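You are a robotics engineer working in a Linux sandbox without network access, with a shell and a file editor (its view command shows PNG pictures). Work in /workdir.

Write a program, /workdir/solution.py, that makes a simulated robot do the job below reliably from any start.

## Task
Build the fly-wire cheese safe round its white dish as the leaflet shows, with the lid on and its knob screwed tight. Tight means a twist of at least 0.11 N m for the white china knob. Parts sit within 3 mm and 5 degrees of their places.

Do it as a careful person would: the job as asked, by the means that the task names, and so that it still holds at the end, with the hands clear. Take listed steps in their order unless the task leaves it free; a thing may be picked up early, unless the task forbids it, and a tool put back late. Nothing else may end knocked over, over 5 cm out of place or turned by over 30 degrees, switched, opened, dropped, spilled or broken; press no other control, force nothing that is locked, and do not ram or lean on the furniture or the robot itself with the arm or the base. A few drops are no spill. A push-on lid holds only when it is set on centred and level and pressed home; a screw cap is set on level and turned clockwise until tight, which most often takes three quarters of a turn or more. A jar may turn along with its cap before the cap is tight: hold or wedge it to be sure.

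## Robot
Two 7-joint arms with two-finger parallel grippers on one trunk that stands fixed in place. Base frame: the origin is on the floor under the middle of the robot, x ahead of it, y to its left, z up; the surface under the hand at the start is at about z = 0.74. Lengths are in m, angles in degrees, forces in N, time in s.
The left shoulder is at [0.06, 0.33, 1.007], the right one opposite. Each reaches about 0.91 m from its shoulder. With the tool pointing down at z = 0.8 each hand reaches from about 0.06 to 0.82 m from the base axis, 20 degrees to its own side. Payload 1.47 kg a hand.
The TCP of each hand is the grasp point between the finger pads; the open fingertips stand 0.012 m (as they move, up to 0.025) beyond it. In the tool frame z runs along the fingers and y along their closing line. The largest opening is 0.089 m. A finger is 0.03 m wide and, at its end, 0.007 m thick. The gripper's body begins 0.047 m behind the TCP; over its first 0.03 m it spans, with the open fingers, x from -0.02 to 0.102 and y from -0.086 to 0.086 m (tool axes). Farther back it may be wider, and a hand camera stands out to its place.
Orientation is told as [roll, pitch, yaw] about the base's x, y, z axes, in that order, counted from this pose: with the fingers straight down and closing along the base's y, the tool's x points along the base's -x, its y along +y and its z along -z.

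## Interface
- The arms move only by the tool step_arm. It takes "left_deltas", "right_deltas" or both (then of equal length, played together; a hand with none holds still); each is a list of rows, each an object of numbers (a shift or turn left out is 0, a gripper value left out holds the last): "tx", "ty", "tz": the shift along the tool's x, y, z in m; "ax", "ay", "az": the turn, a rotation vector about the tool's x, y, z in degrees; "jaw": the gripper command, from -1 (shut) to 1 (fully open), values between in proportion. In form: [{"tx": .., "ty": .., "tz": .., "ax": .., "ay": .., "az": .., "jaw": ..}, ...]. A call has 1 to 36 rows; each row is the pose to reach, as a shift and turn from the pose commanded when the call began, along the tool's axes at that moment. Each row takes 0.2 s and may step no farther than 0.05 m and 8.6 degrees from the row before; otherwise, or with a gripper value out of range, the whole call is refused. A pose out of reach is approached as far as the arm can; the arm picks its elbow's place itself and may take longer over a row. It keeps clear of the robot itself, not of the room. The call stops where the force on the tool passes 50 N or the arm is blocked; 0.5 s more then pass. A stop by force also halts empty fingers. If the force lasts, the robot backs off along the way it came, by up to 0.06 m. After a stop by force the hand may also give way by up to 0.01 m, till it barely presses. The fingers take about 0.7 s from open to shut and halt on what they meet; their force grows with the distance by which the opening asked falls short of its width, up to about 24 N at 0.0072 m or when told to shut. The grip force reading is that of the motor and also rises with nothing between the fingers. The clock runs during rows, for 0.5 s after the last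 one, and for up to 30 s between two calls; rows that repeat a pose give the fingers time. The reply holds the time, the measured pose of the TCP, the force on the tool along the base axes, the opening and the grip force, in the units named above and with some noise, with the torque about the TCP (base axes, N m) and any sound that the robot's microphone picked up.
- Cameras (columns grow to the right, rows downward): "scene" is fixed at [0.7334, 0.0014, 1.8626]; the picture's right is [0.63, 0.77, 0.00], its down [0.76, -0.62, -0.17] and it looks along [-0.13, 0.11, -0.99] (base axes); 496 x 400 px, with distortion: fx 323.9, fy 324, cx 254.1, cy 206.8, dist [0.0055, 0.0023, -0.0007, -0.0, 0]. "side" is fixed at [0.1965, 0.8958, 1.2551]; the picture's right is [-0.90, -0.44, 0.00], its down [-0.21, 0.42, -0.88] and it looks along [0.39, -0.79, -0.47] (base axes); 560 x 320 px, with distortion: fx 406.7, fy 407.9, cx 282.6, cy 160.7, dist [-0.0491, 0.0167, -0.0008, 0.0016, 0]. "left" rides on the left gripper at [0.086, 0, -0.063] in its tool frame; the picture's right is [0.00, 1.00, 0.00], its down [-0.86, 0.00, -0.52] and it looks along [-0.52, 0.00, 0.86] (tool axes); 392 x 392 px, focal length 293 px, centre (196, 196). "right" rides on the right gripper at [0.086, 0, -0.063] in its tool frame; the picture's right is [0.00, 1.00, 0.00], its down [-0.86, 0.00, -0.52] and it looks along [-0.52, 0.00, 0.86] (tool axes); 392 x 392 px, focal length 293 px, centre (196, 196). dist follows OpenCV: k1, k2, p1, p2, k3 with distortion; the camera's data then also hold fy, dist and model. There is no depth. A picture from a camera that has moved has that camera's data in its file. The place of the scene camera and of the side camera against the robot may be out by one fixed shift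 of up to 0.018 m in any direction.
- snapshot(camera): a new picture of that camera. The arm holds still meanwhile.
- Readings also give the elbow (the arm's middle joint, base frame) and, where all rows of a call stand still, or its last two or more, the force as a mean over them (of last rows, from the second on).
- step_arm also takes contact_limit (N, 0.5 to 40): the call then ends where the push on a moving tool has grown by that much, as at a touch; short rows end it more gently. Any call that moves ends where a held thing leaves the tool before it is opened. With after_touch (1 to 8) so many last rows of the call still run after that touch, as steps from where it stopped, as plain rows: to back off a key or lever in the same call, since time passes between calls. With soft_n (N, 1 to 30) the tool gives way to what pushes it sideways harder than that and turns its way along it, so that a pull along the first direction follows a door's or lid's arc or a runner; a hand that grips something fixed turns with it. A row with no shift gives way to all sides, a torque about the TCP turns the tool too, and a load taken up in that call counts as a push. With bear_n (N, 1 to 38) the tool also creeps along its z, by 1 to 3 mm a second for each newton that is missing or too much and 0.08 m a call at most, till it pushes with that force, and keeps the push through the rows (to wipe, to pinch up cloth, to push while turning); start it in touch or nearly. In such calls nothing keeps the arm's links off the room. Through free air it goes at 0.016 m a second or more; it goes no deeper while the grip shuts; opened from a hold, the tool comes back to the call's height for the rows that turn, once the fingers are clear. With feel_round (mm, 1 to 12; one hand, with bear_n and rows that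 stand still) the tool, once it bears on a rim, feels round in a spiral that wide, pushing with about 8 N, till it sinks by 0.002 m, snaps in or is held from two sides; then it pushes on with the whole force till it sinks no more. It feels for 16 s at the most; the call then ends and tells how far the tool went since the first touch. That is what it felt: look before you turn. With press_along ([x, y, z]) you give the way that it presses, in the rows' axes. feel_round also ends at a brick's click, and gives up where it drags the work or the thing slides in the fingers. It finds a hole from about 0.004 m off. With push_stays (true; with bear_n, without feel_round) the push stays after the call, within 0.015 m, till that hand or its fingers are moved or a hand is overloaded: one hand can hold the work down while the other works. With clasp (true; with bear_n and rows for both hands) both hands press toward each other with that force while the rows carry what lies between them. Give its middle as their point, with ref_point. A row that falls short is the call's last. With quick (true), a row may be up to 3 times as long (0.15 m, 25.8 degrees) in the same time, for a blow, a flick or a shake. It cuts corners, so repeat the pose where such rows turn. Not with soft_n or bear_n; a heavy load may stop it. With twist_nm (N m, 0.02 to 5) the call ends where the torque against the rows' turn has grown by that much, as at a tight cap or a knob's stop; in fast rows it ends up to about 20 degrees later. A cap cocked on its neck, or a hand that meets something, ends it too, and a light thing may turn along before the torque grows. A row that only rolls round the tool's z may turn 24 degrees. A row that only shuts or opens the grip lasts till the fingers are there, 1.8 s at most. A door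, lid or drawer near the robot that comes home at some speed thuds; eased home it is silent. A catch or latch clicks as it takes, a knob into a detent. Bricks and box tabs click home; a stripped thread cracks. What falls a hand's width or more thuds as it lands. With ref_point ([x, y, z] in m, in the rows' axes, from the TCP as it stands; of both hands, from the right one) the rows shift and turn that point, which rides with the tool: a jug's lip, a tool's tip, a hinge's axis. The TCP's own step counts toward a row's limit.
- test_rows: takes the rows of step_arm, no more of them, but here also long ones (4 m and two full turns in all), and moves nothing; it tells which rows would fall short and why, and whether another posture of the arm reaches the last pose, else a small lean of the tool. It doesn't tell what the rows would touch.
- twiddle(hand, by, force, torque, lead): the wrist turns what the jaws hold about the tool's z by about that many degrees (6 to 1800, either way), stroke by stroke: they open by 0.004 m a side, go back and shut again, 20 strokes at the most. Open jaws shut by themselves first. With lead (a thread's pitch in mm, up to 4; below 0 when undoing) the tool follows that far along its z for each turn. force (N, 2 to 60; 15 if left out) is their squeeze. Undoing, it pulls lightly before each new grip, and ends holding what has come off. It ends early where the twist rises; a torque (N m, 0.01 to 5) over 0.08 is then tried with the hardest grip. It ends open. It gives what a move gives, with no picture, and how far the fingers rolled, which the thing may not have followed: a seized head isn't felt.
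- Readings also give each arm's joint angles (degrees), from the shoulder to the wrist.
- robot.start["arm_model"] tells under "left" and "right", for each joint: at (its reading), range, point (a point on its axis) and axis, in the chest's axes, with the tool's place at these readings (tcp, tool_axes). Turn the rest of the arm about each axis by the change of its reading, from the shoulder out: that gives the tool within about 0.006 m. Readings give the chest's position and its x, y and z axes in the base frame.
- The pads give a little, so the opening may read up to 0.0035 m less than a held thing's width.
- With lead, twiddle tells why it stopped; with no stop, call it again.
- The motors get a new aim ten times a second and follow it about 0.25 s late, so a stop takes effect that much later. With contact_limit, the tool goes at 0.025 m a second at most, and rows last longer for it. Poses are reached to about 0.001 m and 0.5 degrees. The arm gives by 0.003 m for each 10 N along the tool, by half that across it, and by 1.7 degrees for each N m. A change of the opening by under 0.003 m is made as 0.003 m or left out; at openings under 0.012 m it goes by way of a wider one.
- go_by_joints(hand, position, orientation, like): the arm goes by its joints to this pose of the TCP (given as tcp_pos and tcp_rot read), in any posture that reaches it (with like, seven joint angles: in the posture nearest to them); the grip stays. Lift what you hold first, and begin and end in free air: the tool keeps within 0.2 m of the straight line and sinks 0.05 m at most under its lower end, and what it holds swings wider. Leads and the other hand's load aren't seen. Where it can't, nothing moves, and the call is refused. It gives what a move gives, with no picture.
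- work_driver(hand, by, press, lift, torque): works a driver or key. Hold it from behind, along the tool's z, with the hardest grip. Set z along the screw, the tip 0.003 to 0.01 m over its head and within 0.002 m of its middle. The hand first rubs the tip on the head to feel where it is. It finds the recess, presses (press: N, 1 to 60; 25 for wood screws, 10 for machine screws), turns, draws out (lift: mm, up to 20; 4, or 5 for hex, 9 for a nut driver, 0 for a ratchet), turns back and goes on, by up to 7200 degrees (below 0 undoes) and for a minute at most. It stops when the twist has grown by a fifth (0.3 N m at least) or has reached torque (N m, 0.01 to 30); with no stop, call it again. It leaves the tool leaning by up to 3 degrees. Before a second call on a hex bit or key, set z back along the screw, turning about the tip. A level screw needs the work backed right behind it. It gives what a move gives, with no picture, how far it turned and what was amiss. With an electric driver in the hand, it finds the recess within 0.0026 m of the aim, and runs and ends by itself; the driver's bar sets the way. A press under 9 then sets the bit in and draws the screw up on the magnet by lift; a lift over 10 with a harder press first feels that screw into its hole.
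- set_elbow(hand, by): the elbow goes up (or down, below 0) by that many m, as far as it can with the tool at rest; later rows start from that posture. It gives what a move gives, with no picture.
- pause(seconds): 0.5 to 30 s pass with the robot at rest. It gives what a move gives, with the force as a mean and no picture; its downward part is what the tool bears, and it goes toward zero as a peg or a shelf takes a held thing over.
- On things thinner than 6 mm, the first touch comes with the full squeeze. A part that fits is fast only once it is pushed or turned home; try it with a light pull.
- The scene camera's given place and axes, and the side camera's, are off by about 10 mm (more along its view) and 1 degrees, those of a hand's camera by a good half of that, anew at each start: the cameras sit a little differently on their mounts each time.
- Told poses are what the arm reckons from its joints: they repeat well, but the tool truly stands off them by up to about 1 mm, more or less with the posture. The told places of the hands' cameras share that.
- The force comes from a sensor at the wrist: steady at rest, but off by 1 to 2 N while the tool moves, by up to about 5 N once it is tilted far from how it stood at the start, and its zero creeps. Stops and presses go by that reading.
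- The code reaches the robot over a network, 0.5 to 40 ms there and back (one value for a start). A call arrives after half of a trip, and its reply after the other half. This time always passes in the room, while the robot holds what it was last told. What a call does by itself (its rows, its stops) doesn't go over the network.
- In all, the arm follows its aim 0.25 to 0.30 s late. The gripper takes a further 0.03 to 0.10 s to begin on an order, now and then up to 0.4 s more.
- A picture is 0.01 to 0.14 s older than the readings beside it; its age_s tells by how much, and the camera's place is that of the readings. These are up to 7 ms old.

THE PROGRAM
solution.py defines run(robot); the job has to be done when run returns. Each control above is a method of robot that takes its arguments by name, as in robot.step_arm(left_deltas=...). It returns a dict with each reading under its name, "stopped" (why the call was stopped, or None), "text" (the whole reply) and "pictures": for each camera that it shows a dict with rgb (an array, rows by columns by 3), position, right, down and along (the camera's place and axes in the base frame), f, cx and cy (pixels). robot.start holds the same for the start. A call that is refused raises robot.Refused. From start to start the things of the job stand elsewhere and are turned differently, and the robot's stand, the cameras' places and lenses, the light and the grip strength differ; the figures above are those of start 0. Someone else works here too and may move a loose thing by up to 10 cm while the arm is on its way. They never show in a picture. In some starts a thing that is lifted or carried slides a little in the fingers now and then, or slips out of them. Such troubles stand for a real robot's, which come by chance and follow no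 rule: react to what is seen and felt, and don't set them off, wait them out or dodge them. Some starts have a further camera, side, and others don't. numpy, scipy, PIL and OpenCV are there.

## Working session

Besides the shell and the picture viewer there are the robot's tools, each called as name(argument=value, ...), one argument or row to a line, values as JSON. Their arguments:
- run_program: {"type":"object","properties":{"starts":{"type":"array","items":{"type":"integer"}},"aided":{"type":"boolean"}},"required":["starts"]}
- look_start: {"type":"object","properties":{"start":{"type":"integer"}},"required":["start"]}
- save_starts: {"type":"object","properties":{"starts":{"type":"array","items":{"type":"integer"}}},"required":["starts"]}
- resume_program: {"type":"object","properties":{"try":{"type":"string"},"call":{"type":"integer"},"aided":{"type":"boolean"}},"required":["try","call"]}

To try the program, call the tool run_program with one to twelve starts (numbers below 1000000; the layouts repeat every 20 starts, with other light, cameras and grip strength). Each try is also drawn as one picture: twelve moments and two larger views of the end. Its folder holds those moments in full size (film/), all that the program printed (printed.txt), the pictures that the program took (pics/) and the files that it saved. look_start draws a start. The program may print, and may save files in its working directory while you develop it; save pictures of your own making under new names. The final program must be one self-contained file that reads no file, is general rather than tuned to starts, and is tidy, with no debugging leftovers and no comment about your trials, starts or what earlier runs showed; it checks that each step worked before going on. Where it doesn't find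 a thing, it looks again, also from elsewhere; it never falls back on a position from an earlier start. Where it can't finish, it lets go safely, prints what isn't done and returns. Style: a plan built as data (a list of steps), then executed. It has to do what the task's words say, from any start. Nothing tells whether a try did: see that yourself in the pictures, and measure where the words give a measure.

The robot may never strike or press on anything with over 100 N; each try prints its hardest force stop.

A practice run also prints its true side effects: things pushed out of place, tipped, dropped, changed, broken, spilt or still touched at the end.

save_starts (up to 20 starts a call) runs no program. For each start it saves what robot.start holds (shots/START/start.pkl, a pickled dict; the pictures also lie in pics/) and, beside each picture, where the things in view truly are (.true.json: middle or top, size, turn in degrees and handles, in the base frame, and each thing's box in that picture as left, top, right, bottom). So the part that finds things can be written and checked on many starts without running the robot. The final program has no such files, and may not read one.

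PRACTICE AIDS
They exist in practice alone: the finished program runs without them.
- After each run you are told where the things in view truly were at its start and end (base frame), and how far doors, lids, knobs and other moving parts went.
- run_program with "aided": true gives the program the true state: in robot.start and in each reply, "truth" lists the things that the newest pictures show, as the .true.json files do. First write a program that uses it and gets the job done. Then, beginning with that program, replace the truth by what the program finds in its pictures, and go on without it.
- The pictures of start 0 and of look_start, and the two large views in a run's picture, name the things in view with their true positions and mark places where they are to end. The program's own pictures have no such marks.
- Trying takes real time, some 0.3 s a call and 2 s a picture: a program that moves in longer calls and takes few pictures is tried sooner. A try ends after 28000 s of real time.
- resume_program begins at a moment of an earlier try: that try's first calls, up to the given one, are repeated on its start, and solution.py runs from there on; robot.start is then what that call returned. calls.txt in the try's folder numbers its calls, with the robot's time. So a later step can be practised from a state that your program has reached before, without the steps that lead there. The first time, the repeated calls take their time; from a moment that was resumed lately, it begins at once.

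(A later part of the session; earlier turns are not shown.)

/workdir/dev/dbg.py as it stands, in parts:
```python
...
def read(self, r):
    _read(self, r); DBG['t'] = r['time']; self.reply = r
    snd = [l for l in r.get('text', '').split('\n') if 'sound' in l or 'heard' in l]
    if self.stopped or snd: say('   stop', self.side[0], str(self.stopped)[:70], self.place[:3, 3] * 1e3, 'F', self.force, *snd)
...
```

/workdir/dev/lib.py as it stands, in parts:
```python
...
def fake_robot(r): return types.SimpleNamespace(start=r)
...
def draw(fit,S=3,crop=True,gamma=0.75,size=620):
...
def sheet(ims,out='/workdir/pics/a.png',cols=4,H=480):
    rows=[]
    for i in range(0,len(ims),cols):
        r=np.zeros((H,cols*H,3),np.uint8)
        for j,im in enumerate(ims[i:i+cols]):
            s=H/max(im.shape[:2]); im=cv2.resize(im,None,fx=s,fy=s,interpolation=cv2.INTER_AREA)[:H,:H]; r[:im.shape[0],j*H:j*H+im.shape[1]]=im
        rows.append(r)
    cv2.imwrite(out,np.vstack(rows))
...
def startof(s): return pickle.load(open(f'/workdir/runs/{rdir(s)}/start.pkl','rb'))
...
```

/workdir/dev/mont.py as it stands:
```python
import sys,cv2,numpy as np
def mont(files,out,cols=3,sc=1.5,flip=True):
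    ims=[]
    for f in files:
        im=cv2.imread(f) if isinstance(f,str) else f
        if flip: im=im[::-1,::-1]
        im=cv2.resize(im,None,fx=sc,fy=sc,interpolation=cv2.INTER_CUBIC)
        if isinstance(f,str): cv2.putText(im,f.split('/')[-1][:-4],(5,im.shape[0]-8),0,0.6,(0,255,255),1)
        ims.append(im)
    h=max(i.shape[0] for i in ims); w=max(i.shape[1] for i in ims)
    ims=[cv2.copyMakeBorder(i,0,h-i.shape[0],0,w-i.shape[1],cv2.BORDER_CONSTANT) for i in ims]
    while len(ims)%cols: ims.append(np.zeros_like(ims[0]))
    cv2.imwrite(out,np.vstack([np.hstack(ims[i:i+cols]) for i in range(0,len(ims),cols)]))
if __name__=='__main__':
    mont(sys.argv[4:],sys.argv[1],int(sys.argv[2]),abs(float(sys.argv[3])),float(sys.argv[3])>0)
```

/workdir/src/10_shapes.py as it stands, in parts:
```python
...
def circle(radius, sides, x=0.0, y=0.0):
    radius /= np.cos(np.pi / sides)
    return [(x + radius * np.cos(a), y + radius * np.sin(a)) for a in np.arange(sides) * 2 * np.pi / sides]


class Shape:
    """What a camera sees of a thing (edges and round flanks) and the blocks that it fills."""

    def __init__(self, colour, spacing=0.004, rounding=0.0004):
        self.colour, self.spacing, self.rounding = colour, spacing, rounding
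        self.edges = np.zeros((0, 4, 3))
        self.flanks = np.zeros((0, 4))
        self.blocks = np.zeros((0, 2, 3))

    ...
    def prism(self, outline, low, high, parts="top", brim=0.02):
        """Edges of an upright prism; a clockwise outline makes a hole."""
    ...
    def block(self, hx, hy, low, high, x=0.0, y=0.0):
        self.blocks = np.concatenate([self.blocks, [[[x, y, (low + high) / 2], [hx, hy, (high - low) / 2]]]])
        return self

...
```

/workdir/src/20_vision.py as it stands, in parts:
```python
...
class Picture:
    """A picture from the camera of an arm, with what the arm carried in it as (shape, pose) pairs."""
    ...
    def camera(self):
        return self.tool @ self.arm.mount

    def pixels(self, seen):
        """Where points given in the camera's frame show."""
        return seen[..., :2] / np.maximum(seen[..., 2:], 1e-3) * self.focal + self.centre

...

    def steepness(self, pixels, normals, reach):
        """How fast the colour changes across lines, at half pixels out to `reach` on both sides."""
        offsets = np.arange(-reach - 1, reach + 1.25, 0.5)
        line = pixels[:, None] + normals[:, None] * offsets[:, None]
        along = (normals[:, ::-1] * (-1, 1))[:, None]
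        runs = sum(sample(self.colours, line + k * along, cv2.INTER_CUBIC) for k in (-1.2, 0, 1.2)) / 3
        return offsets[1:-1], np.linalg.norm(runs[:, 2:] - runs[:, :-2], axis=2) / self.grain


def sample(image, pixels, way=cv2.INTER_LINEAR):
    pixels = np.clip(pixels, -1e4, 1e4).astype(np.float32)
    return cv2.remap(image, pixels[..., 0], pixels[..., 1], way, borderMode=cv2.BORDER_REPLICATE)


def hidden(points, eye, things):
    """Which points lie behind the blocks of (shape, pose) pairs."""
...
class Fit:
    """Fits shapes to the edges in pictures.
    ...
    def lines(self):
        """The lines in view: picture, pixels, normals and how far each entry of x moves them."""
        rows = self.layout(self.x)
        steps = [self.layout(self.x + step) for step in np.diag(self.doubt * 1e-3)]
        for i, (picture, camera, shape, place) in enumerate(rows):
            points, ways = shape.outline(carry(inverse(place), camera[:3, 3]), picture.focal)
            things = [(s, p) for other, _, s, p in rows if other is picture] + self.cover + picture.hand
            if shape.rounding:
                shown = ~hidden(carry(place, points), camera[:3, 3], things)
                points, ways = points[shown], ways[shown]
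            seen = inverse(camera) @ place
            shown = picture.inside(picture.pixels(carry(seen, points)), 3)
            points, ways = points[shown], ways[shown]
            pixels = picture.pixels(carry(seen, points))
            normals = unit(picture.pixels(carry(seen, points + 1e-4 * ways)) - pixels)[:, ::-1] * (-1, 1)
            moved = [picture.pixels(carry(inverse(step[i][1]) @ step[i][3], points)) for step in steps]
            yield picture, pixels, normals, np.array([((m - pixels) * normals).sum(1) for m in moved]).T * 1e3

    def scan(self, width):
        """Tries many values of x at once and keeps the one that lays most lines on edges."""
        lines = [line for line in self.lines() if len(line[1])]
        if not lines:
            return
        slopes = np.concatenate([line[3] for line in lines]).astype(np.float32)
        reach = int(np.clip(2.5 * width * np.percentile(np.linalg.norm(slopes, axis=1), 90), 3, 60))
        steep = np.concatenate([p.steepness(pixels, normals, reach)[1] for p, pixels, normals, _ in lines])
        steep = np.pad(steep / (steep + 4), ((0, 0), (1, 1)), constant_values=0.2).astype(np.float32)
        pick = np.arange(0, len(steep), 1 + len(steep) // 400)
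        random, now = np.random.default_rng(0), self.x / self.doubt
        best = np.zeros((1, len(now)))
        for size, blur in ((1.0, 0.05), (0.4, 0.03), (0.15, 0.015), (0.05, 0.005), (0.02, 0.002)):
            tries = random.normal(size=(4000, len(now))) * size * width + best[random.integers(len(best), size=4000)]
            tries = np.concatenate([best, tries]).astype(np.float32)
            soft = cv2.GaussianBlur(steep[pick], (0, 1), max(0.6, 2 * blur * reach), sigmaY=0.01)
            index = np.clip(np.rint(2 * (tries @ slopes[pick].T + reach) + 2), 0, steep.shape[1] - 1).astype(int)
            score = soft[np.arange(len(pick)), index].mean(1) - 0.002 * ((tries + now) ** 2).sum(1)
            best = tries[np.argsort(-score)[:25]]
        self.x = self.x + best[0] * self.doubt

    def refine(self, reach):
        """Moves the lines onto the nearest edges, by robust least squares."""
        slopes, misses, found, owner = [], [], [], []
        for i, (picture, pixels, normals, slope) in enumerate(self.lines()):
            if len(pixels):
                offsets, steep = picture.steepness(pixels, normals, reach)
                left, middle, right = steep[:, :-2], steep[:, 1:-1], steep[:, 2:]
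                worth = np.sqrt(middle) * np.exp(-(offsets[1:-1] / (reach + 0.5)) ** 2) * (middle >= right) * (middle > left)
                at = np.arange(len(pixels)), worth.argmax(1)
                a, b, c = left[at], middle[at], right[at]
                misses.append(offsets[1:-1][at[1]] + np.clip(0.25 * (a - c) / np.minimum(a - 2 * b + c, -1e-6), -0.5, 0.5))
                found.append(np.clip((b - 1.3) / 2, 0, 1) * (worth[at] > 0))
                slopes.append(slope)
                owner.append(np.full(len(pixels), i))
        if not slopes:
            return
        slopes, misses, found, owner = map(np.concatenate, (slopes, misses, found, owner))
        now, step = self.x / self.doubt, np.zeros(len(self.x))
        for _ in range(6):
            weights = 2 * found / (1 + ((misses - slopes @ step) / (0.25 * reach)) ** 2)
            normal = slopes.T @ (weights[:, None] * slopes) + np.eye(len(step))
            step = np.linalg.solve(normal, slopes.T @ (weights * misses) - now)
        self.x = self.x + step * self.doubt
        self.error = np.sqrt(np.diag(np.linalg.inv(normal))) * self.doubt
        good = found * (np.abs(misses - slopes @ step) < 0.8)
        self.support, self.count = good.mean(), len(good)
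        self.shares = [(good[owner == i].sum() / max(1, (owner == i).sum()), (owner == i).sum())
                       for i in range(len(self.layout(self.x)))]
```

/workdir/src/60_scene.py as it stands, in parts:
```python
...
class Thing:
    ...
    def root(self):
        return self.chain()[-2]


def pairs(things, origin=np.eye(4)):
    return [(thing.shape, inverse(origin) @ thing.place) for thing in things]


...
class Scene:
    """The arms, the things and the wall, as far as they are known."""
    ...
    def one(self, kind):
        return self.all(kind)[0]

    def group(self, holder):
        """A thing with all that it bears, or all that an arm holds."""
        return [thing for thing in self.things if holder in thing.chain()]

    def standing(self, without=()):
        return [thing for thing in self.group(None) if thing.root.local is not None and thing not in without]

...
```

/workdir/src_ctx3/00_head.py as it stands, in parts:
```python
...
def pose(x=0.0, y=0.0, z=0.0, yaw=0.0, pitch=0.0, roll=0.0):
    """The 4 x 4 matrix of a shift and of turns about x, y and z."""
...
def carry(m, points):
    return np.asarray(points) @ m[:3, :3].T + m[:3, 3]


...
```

```bash
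cd /workdir && wc -l src/*.py | tail -12; cut -c1-170 runs/016_start3/log.txt | sed -n '26,200p'
```

```text
   67 src/00_head.py
  177 src/10_shapes.py
  144 src/20_vision.py
   97 src/30_search.py
  129 src/40_geometry.py
   71 src/50_arm.py
   49 src/55_parts.py
  153 src/60_scene.py
  136 src/70_planning.py
  215 src/80_skills.py
  157 src/90_plan.py
 1395 total
105    stop l stopped in row 7 (left hand): the force on the tool changed by as much [491.4 -75.8 797.7] F [ 0.1  0.3 -0.1]
105   lower above 0.3 err [-0.5  0.   0.3  0.   0.   0. ] F [ 0.1  0.3 -0.1]
105   insert 
109    p14 base 0.82/297 [-0.1  0.1 -0. ] 1.0 0.3
109    p14 dish 0.77/84 [ 1.4 -1.5 -0.5 -0.   0.4  0.1]
109   check_seated 
109 == stand post 1 in the base
115    p15 post_rack 0.92/338 [-0.2  0.1  0.1] 1.0 0.9 0.8 1.0
115    p15 post 0.85/93 [-0.1  0.   0.2]
115    p15 post 0.70/103 [0.  0.1 0.2]
115    p15 post 0.56/94 [0.1 0.  0.1]
115    p15 post 0.76/84 [ 0.  -0.1  0.1]
120   take post left tilt 20 w=20.0 at [448.6 253.7] q=[ 21.   1.  -0. 134. -23.  56. 128.]
130    p16 base 0.84/229 [-0.3  0.2 -0. ] 1.0 0.2
130    p16 post@hand 0.85/62 [-1.  -0.   0.1  0.  -0.4  0.1]
132    p17 base 0.83/213 [-0.  -0.2 -0. ] 1.0 0.2
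132    p17 post@hand 0.76/85 [ 0.1  0.  -0.1 -0.1  0.2 -0.1]
134    stop l stopped in row 6 (left hand): the force on the tool changed by as much [ 612.9 -122.2  879.4] F [0.  0.1 0.3]
137   lower above -0.4 err [ 0.2 -0.3 -0.4 -0.   0.  -0. ] F [-0.9  0.8  4.2]
137   insert 
141    p18 base 0.85/275 [0.2 0.2 0.1] 1.0 0.3 0.9
141    p18 post 0.95/105 [-0.3  0.9 -0.1  0.3  0.1  0.6]
141   check_seated 
141 == stand post 2 in the base
148    p19 post_rack 0.94/359 [-0.  -0.  -0.1] 1.0 0.9 1.0 0.9
148    p19 post 0.91/119 [-0.1  0.   0.6]
148    p19 post 0.97/133 [0.  0.1 0.8]
148    p19 post 0.91/117 [0.1 0.1 0.3]
148    p19 post 0.86/103 [ 0.1 -0.1  0.1]
155    p20 post_rack 0.97/288 [ 0.1 -0.  -0.1] 1.0 0.9 1.0 1.0
155    p20 post 0.94/89 [-0.  -0.1 -0.5]
155    p20 post 0.79/105 [-0.1  0.1 -0.1]
155    p20 post 0.63/124 [0.1 0.1 0. ]
155    p20 post 0.72/108 [ 0.1 -0.  -0.4]
160   take post left tilt 0 w=20.0 at [451.3 199.7] q=[ 22.  -2.  -3. 138.  -0.  44. -69.]
169    p21 base 0.84/267 [0.1 0.1 0. ] 1.0 0.3 0.9
169    p21 post@hand 0.71/74 [ 0.4 -0.  -0.9 -0.   1.5 -0.1]
171    p22 base 0.83/206 [-0.3 -0.2  0.1] 1.0 0.3 0.9
171    p22 post@hand 0.77/74 [ 0.1  0.1 -0.1 -0.  -0.  -0.4]
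173    stop l stopped in row 3 (left hand): the force on the tool changed by as much [604.9  19.4 881.9] F [ 0.3 -0.1  0.3]
174    stop l stopped in row 3 (left hand): the force on the tool changed by as much [605.   19.4 881.9] F [0.4 0.  0.4]
174   lower above 16.9 err [ 0.4 -0.7 16.9 -0.2 -0.2 -0. ] F [0.4 0.  0.4]
192    bear (8,) {'feel_round': 3} [606.9  17.1 880.4] [0.4 2.3 7.8]
195    p23 base 0.85/292 [ 0.1 -0.1 -0.1] 1.0 0.3 1.0
195    p23 post@hand 0.72/73 [ 0.4  0.1 -1.2 -0.1  0.   0.1]
197    p24 base 0.84/205 [ 0.1  0.  -0. ] 1.0 0.4 0.9
197    p24 post@hand 0.71/76 [ 0.4  0.1 -0.4 -0.1 -0.1 -0. ]
199    stop l stopped in row 3 (left hand): the force on the tool changed by as much [605.6  18.2 880.9] F [ 0.3 -0.1  0.3]
200    stop l stopped in row 3 (left hand): the force on the tool changed by as much [605.6  18.2 880.9] F [ 0.2 -0.2  0.6]
200   lower above 17.4 err [-0.3  0.2 17.4  0.3  0.  -0.2] F [ 0.2 -0.2  0.6]
217    bear (8,) {'feel_round': 3} [607.   16.3 879.6] [-0.5  1.8  7.4]
221    p25 base 0.84/281 [0.1 0.1 0. ] 1.0 0.3 0.9
221    p25 post@hand 0.73/73 [-0.7 -0.  -0.5 -0.1  0.6  0.1]
223    p26 base 0.81/202 [ 0.  -0.1 -0.1] 1.0 0.3 1.0
223    p26 post@hand 0.74/75 [ 0.1  0.  -0.   0.   0.1 -0. ]
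225    stop l stopped in row 4 (left hand): the force on the tool changed by as much [606.3  18.3 879.7] F [ 0.4 -0.4  0.6]
226    stop l stopped in row 3 (left hand): the force on the tool changed by as much [605.9  18.4 879.6] F [0.3 0.  0.7]
226   lower above 16.7 err [-0.4  0.2 16.7  0.   0.   0.2] F [0.3 0.  0.7]
244    bear (8,) {'feel_round': 3} [607.5  16.1 878.8] [-1.2  1.6  7.3]
247    p27 base 0.83/275 [ 0.1 -0.   0. ] 1.0 0.3 0.9
247    p27 post@hand 0.90/56 [-1.1 -0.1 -0.4 -0.1 -0.   0.2]
249    p28 base 0.79/202 [-0.  -0.1 -0. ] 1.0 0.3 1.0
249    p28 post@hand 0.91/74 [-0.4 -0.1  0.3 -0.  -0.3  0.1]
253    stop l stopped in row 3 (left hand): the force on the tool changed by as much [606.4  19.8 862.8] F [ 0.6 -0.1  0.7]
253   lower above 0.1 err [-0.2  0.3  0.1  0.1 -0.3  0.2] F [ 0.6 -0.1  0.7]
253   insert 
257    p29 base 0.88/486 [ 0.2  0.  -0.1] 1.0 0.3 1.0 1.0
257    p29 post 0.96/104 [-0.1  0.6 -0.7  0.2  0.1  0.1]
257   check_seated 
257 == stand post 3 in the base
262    p30 post_rack 0.95/274 [-0.1  0.1  0. ] 1.0 0.9 0.9
262    p30 post 0.95/119 [ 0.  -0.   0.3]
262    p30 post 0.77/133 [-0.  -0.   0.3]
262    p30 post 0.68/117 [-0.   0.1 -0. ]
262    p30 post 0.87/103 [ 0.1  0.  -0.1]
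267   take post left tilt 0 w=20.0 at [454.  145.9] q=[ 23.   2.   2. 133.  -0.  46. 118.]
277    p31 base 0.88/415 [-0.2  0.2 -0. ] 1.0 0.2 1.0 1.0
277    p31 post@hand 0.92/81 [-0.6  0.1  0.5 -0.   0.2 -0.1]
280    p32 base 0.85/326 [-0.2 -0.1 -0. ] 1.0 0.3 1.0 1.0
280    p32 post@hand 0.93/85 [-0.1  0.   0.1 -0.   0.  -0. ]
284    stop l stopped in row 3 (left hand): the force on the tool changed by as much [ 468.6 -132.6  866.2] F [ 0.  -0.1  0.6]
284   lower above -0.4 err [ 0.6 -0.2 -0.4 -0.  -0.1  0.2] F [ 0.  -0.1  0.6]
284   insert 
288    p33 base 0.91/613 [ 0.7 -0.   0.2] 1.0 0.3 1.0 1.0 0.9
288    p33 post 0.94/107 [ 0.   0.3 -1.1  0.3  0.4  0.3]
288   check_seated 
288 == stand post 4 in the base
294    p34 post_rack 0.95/221 [ 0.6 -0.2 -0. ] 1.0 0.9
294    p34 post 0.90/117 [ 0.   0.  -0.3]
294    p34 post 0.81/103 [ 0.1  0.  -0.7]
294    p34 post 0.86/119 [0.  0.1 0.3]
294    p34 post 0.95/133 [0.1 0.  0.4]
297    p35 post_rack 0.98/237 [-0.4  0.1  0. ] 1.0 1.0
297    p35 post 0.96/133 [ 0.  -0.1  0.2]
297    p35 post 0.90/117 [-0.   0.1 -0.4]
297    p35 post 0.84/103 [ 0.1 -0.  -0.6]
297    p35 post 0.90/119 [0. 0. 0.]
302   take post left tilt 0 w=20.0 at [456.4  91.7] q=[ 31.   6.   0. 127.   0.  46. -56.]
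308    p36 base 0.72/194 [ 0.2 -0.6 -0.1] 1.0 0.3 0.9
308    p36 post@hand 0.83/95 [-0.3  0.  -0.7 -0.2 -0.1 -0. ]
311    p37 base 0.74/152 [-0.6  0.1  0.1] 1.0 0.4 0.8
311    p37 post@hand 0.90/94 [ 0.2  0.  -0.2 -0.1 -0.1 -0. ]
315    stop l stopped in row 3 (left hand): the force on the tool changed by as much [462.4  11.2 865.6] F [-0.1  0.3  0.4]
315   lower above 0.6 err [ 0.   0.3  0.6 -0.  -0.   0.1] F [-0.1  0.3  0.4]
315   insert 
319    p38 base 0.81/338 [0.4 0.1 0. ] 1.0 0.3 0.9 0.9
319    p38 post 0.95/133 [ 0.1  0.1  0.6  0.1 -0.1 -0. ]
319   check_seated 
319 == see that the panels are still within reach
319 == slide panel 1 into the grooves
327    p39 panel_rack 0.64/345 [ 0.6 -0.8  0.1] 0.8 0.8 0.9 0.3
332   take panel left tilt 15 w=6.0 at [627.4 239. ] q=[   2.   32.    3.   91.   13.   64. -124.]
341    p40 base 0.87/556 [-0.8 -0.  -0.1] 1.0 0.4 1.0 1.0 1.0 0.9
341    p40 panel@hand 0.88/61 [ 0.9 -0.  -0.3  0.1 -0.   0. ]
343    p41 base 0.81/531 [0.1 0.1 0. ] 0.9 0.3 0.7 1.0 0.9
343    p41 panel@hand 0.85/61 [ 0.8  0.  -0.3  0.1  0.1 -0. ]
352    stop l stopped in row 25 (left hand): the force on the tool changed by as muc [609.8 -49.6 867.7] F [ 0.  -0.4  1.2]
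352   lower above 1.0 err [-0.4 -0.7  1.  -0.   0.   0. ] F [ 0.  -0.4  1.2]
352   insert 
356    p42 base 0.85/611 [0.2 0.1 0.1] 1.0 0.4 1.0 0.9 0.8 1.0 0.9
356    p42 panel 0.84/62 [-0.  -0.   0.2 -0.1 -0.1 -0. ]
356   check_seated 
356 == slide panel 2 into the grooves
361    p43 panel_rack 0.74/350 [0.3 0.  0. ] 0.8 0.7 0.8 0.7
366   take panel left tilt 15 w=6.0 at [666.6 215. ] q=[   5.   41.    1.   78.   14.   69. -122.]
375    p44 base 0.85/575 [ 0.1 -0.  -0.1] 1.0 0.4 1.0 0.8 0.9 0.9 1.0
375    p44 panel@hand 0.91/61 [ 1.6  0.  -0.1  0.1 -0.2  0.1]
377    p45 base 0.85/523 [-0.2  0.3 -0. ] 1.0 0.3 1.0 0.8 1.0 0.9
377    p45 panel@hand 0.91/60 [ 0.4  0.  -0.1  0.   0.   0. ]
386    stop l stopped in row 25 (left hand): the force on the tool changed by as muc [ 537.7 -128.9  868. ] F [0.1 0.1 0.6]
386   lower above 1.1 err [-1.2  0.3  1.1  0.1  0.1 -0.1] F [0.1 0.1 0.6]
386   insert 
390    p46 base 0.80/559 [ 0.1 -0.3  0. ] 1.0 0.3 1.0 0.8 0.8 0.9 0.8 0.9
390    p46 panel 0.83/63 [ 0.   0.   0.1 -0.2 -0.2 -0. ]
390   check_seated 
390 == slide panel 3 into the grooves
398    p47 panel_rack 0.78/286 [ 0.1  0.1 -0.3] 0.7 0.8 0.8
403   take panel left tilt 0 w=5.6 at [705.6 190.8] q=[  11.   44.    2.   72.   -2.   64. -109.]
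413    p48 base 0.81/649 [ 0.1 -0.6 -0. ] 0.9 0.4 0.7 0.5 1.0 1.0 0.9 0.8
413    p48 panel@hand 0.89/127 [ 0.6 -0.  -1.2  0.1  0.2 -0.1]
415    p49 base 0.70/606 [ 0.  -0.1 -0.2] 0.7 0.4 0.7 0.7 0.9 0.3 0.9 0.7
415    p49 panel@hand 0.91/127 [ 0.1 -0.  -0.2  0.1  0.1  0. ]
424    stop l stopped in row 25 (left hand): the force on the tool changed by as muc [533.6  14.1 867.7] F [0.2 0.  0.2]
424   lower above 1.0 err [ 0.3 -0.4  1.   0.   0.   0.1] F [0.2 0.  0.2]
424   insert 
428    p50 base 0.65/685 [1.5 1.8 0.5] 0.6 0.4 0.7 1.0 0.7 0.7 0.4 0.1 0.8
428    p50 panel 0.78/94 [-0.1 -0.2  1.9 -0.2 -0.3  0.2]
428   check_seated RAISED Trouble('the panel does not lie as it should')
459    p54 base 0.62/1565 [-4.4 -5.  -0.4]
459    p54 frame 1.00/667 [-0.1 -0.2  0. ]
459    p54 lid 0.88/343 [ 0.3  0.4 -0.1]
459    p51 panel_rack 0.97/450 [-0.5  0.   0.2]
459    p51 post_rack 1.00/158 [-0.3 -0.4 -0. ]
459    p54 knob 1.00/42 [ 0.1 -0.1  0. ]
459   survey 
459 == slide panel 3 into the grooves
469    p57 panel_rack 0.84/250 [ 0.2  0.2 -0.1] 0.8 0.9
474   take panel left tilt 15 w=6.0 at [744.3 166.3] q=[ 18.  52.   1.  60. -17.  65. -97.]
482    p58 base 0.39/279 [ 9.  -1.   1.2] 0.6 0.2 0.5 0.5 0.4 0.2 0.2
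482    p58 base 0.41/307 [ 9.3 16.8  0.5] 0.7 0.2 0.5 0.3 0.8 0.1 0.4
482   insert RAISED Trouble('the base is not where it was')
511    p62 base 0.46/997 [ 2.9  4.5 -0.3]
511    p62 base 0.46/990 [13.6  3.8 -0.2]
511    p59 base 0.47/540 [ 2.5 -3.1  0.2]
511    p59 base 0.45/562 [ 2.2 16.9 -0.2]
511    p62 frame 1.00/667 [-0.   0.4 -0.1]
511    p62 lid 0.89/341 [ 0.1  0.2 -0.1]
511    p59 panel_rack 1.00/225 [-0.  -0.1  0. ]
511    p59 post_rack 1.00/130 [0.2 0.2 0. ]
511    p62 knob 0.98/43 [-0.   0.4  0. ]
511    p62 base 0.87/2058 [ 0.4 -0.4 -3. ]
511   survey 
511 == slide panel 3 into the grooves
522    p65 base 0.78/457 [-0.8 -0.4  0.2] 1.0 0.3 0.9 0.9 1.0 0.7 1.0 0.9
522    p65 panel@hand 0.90/130 [ 0.8  0.1 -2.1  0.2  0.  -0.1]
```

```bash
cd /workdir && cut -c1-170 runs/016_start3/log.txt | sed -n '11,25p'; cat >> dev/lib.py <<'EOF'
def load(run,n):
    d=glob.glob(f'/workdir/runs/{run}*')[0]; st=pickle.load(open(f'{d}/p{n:03d}.pkl','rb'))
    sc=Scene(fake_robot(startof(0))); arms={a.side:a for a in sc.arms}; arm=arms[st['side']]
    arm.place,arm.opening,arm.mount=st['tool'],st['opening'],st['mount']
    for t,(k,h,l) in zip(sc.things,st['things']): t.holder=sc.things[h] if isinstance(h,int) else h and arms[h]; t.local=l
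    st['rgb']=cv2.imdecode(st['rgb'],1)
    return sc,arm,Picture(st,arm,pairs(sc.group(arm)))
def overlay(sc,pic,things=None,S=3,crop=False,size=900):
    things=things or [t for t in sc.things if t.root.local is not None and t.kind!='leaflet']
    f=Fit.__new__(Fit); f.layout=lambda x:[(pic,pic.camera,*p) for p in pairs(things)]; f.doubt=np.ones(1); f.x=np.zeros(1); f.cover=pairs(sc.standing(things))
    return draw(f,S=S,crop=crop,size=size)[0]
EOF
cat > dev/v.py <<'EOF'
from lib import *
# v.py run n n n ...   (n may end in h: crop to the held thing)
ims=[]
for a in sys.argv[2:]:
    sc,arm,pic=load(sys.argv[1],int(a.rstrip('hr')))
    ims.append(cv2.resize(pic.rgb[:,:,::-1],None,fx=2,fy=2,interpolation=cv2.INTER_CUBIC) if a.endswith('r') else overlay(sc,pic,sc.group(arm),S=6,crop=True) if a.endswith('h') else overlay(sc,pic))
sheet(ims,cols=min(3,len(ims)),H=640 if len(ims)<4 else 560)
EOF
cd dev && python3 v.py 016 21 21h 22h 28h 13 14
```

```text
56   take panel left tilt 0 w=5.6 at [648.6 221.2] q=[   9.   31.    2.   94.   -1.   55. -103.]
61    p8 panel_rack 0.67/348 [ 0.5 -2.1 -0. ] 1.0 0.5 0.5 0.8
61   shove panel_rack miss [ 1.  -2.8  0.   0.   0.   0. ]
61 == set the base within reach
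68    p9 base 0.89/165 [-0.6 -0.3  0.1]
73   take base left tilt 0 w=59.6 at [498.9 -56. ] q=[ 37.  44.   2.  84.  -2.  51. -62.]
81    p10 base 0.94/193 [-3.2 -0.9 -0.1]
81   shove base miss [-2.4 -0.7  0.   0.   0.  -0.1]
81 == put the dish into the recess
88    p11 dish 0.68/77 [1.  0.1 0. ]
92   take dish left tilt 20 w=6.4 at [502.6 392.1] q=[  7.  21.  -2. 122. -24.  48.  43.]
100    p12 base 0.98/147 [ 0.1 -0.1  0. ]
100    p12 dish@hand 0.63/56 [-0.8 -0.7  0.3  0.2 -2.3  2.1]
102    p13 base 0.86/130 [0.3 0.1 0. ]
102    p13 dish@hand 0.58/56 [0.  0.  0.3 0.1 0.1 0.1]
```

View /workdir/pics/a.png

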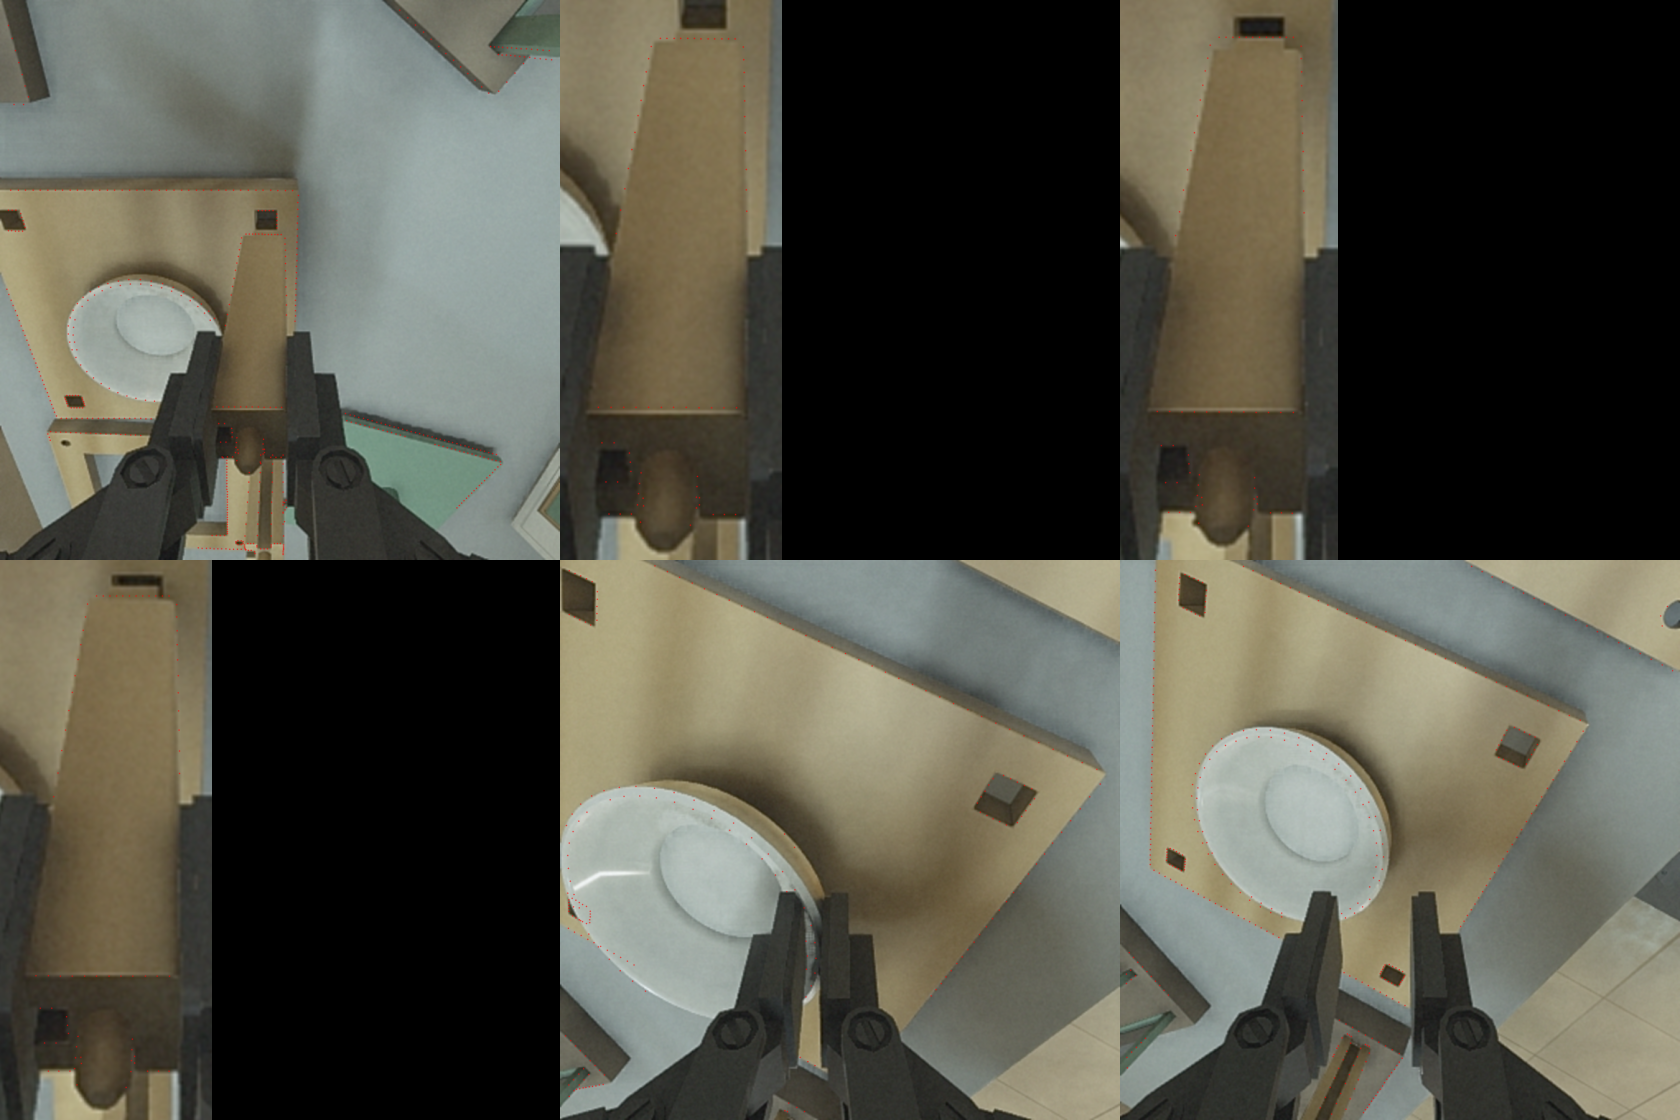

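```bash
cd /workdir/dev && python3 v.py 016 48 49 50 39 8 54
```

```text
(no output)
```

View /workdir/pics/a.png

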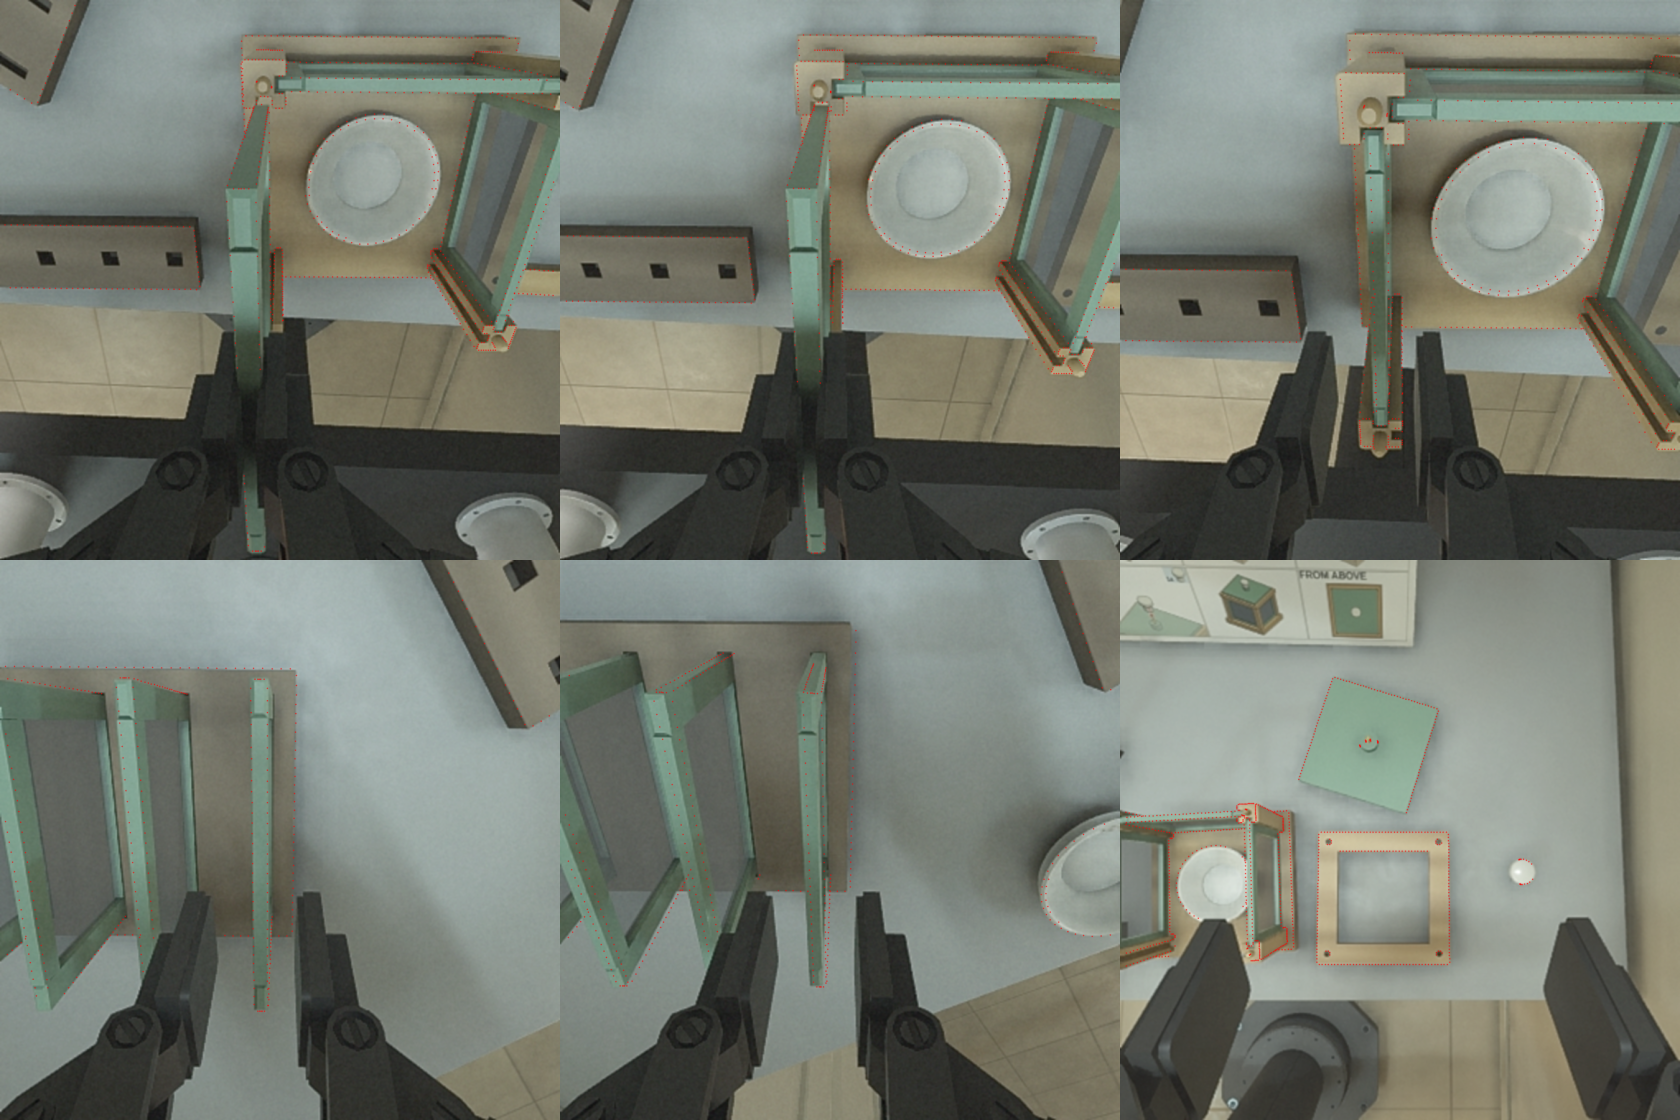

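```bash
cd /workdir/dev && cat > t6.py <<'EOF'
from lib import *
ims=[]
for n in (11,12,13,14,50,21):
    sc,arm,pic=load('016',n); d=sc.one('dish')
    ims.append(overlay(sc,pic,[d],S=5,crop=True))
sheet(ims,cols=3,H=620)
EOF
python3 t6.py
```

```text
(no output)
```

View /workdir/pics/a.png

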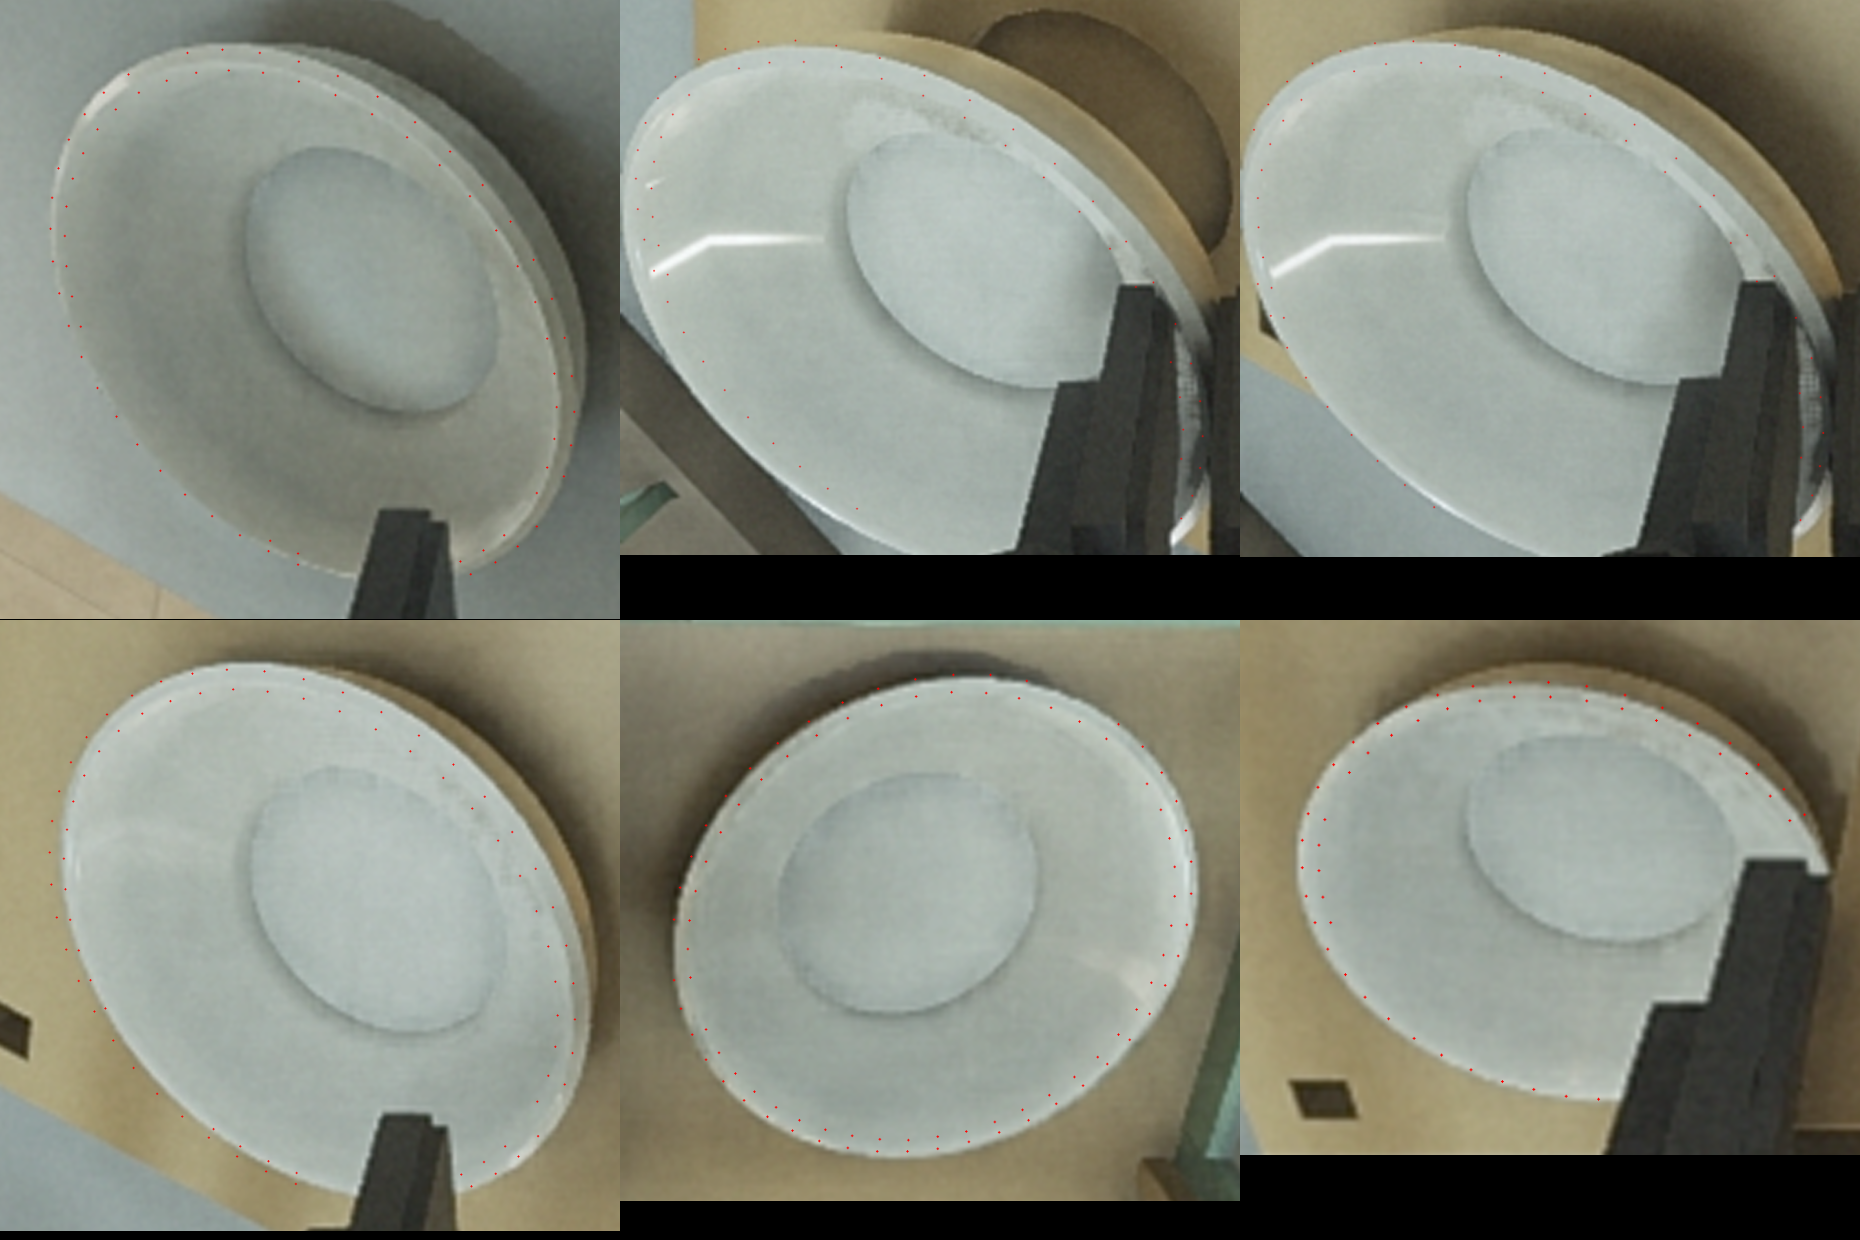

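```bash
cd /workdir && python3 - <<'PY'
p='src/20_vision.py'; s=open(p).read()
a=s.index('    def steepness('); b=s.index('def sample(')
s=s[:a]+'''    def edges(self, pixels, normals, reach):
        """Across lines, at half pixels out to `reach`: where the colour's steps lie, and how steep they are."""
        offsets = np.arange(-reach - 1, reach + 1.25, 0.5)
        line = pixels[:, None] + normals[:, None] * offsets[:, None]
        along = (normals[:, ::-1] * (-1, 1))[:, None]
        runs = sum(sample(self.colours, line + k * along, cv2.INTER_CUBIC) for k in (-1.2, 0, 1.2)) / 3
        steep = np.linalg.norm(runs[:, 2:] - runs[:, :-2], axis=2) / self.grain
        left, middle, right = steep[:, :-2], steep[:, 1:-1], steep[:, 2:]
        exact = np.clip(0.25 * (left - right) / np.minimum(left - 2 * middle + right, -1e-6), -0.5, 0.5)
        return offsets[2:-2] + exact, middle * (middle >= right) * (middle > left)


def clearness(steep):
    return np.clip((steep - 1.3) / 2, 0, 1)


'''+s[b:]
a=s.index('        steep = np.concatenate([p.steepness'); b=s.index('        self.x = self.x + best[0]')
s=s[:a]+'''        steep = np.concatenate([picture.edges(pixels, normals, reach)[1] for picture, pixels, normals, _ in lines])
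        pick = np.arange(0, len(steep), 1 + len(steep) // 400)
        marks = np.pad(clearness(steep[pick]) * (0.7 + 0.3 * steep[pick] / (steep[pick] + 6)), ((0, 0), (8, 8)))
        index = np.arange(marks.shape[1])
        random, now = np.random.default_rng(0), self.x / self.doubt
        best = np.zeros((1, len(now)))
        for size, blur in ((1.0, 0.06), (0.4, 0.035), (0.15, 0.02), (0.05, 0.01), (0.02, 0.005)):
            tries = random.normal(size=(4000, len(now))) * size * width + best[random.integers(len(best), size=4000)]
            tries = np.concatenate([best, tries]).astype(np.float32)
            bell = np.exp(-0.5 * ((index - index[:, None]) / max(1.2, 2 * blur * reach)) ** 2)
            near = np.minimum(marks @ bell, 1).astype(np.float32)
            at = np.clip(np.rint(2 * (tries @ slopes[pick].T + reach) + 8), 0, len(index) - 1).astype(int)
            score = near[np.arange(len(pick)), at].mean(1) - 0.003 * ((tries + now) ** 2).sum(1)
            best = tries[np.argsort(-score)[:40]]
'''+s[b:]
a=s.index('                offsets, steep = picture.steepness'); b=s.index('                slopes.append(slope)')
s=s[:a]+'''                offsets, steep = picture.edges(pixels, normals, reach)
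                at = np.arange(len(pixels)), (np.sqrt(steep) * np.exp(-(offsets / (reach + 0.5)) ** 2)).argmax(1)
                misses.append(offsets[at])
                found.append(clearness(steep[at]))
'''+s[b:]
s=s.replace('''            if shape.rounding:
                shown = ~hidden(carry(place, points), camera[:3, 3], things)''','''            if shape is not picture.fingers:
                shown = ~hidden(carry(place, points), camera[:3, 3], [t for t in things if not (shape.hollow and t[0] is shape)])''')
open(p,'w').write(s)
p='src/10_shapes.py'; s=open(p).read()
s=s.replace('''    def __init__(self, colour, spacing=0.004, rounding=0.0004):
        self.colour, self.spacing, self.rounding = colour, spacing, rounding''','''    def __init__(self, colour, spacing=0.004, rounding=0.0004, hollow=False):
        self.colour, self.spacing, self.rounding, self.hollow = colour, spacing, rounding, hollow''')
open(p,'w').write(s)
PY
cd dev && cat > t6.py <<'EOF'
from lib import *
P=[]
for n in (14,16,17,18,21,22,29,31,33,36,38,40,42,44,46,48,49,50):
    sc,arm,pic=load('016',n); P.append((sc,pic,sc.one('base').place))
def ring(r,z):
    s=Shape('white',0.003,0.0,True).prism(circle(r,48),z-.02,z); return s
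pics=[p for _,p,_ in P]
for name,r0,z0 in (('rim',.047,.029),('floor',.025,.005)):
    S=ring(r0,0).block(.001,.001,-1,-.9)
    def layout(x):
        k=1+x[2]/r0
        return [(p,p.camera,S,b@pose(x[0],x[1],.016+z0+x[3])@np.diag([k,k,1,1])) for _,p,b in P]
    inv0=inverse
    import lib; lib.inverse=np.linalg.inv
    f=Fit(layout,[.002,.002,.002,.003]); print(name,f.x*1e3,f.error*1e3,f.support,[round(s,1) for s,n in f.shares])
EOF
python3 t6.py
```

```text
rim [-1.271  -1.3339  0.1558 -0.8664] [0.0444 0.0415 0.0315 0.0678] 0.97975075 [np.float64(1.0), np.float64(1.0), np.float64(1.0), np.float64(1.0), np.float64(1.0), np.float64(1.0), np.float64(1.0), np.float64(1.0), np.float64(1.0), np.float64(1.0), np.float64(1.0), np.float64(0.9), np.float64(1.0), np.float64(1.0), np.float64(1.0), np.float64(1.0), np.float64(1.0), np.float64(0.9)]
floor [-1.1174 -1.3697  0.2968  1.4481] [0.0466 0.0468 0.0349 0.0926] 0.8131925 [np.float64(0.6), np.float64(0.6), np.float64(0.6), np.float64(0.8), np.float64(0.6), np.float64(0.8), np.float64(0.7), np.float64(0.8), np.float64(0.8), np.float64(1.0), np.float64(0.9), np.float64(0.9), np.float64(1.0), np.float64(1.0), np.float64(0.9), np.float64(0.9), np.float64(0.9), np.float64(0.9)]
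```

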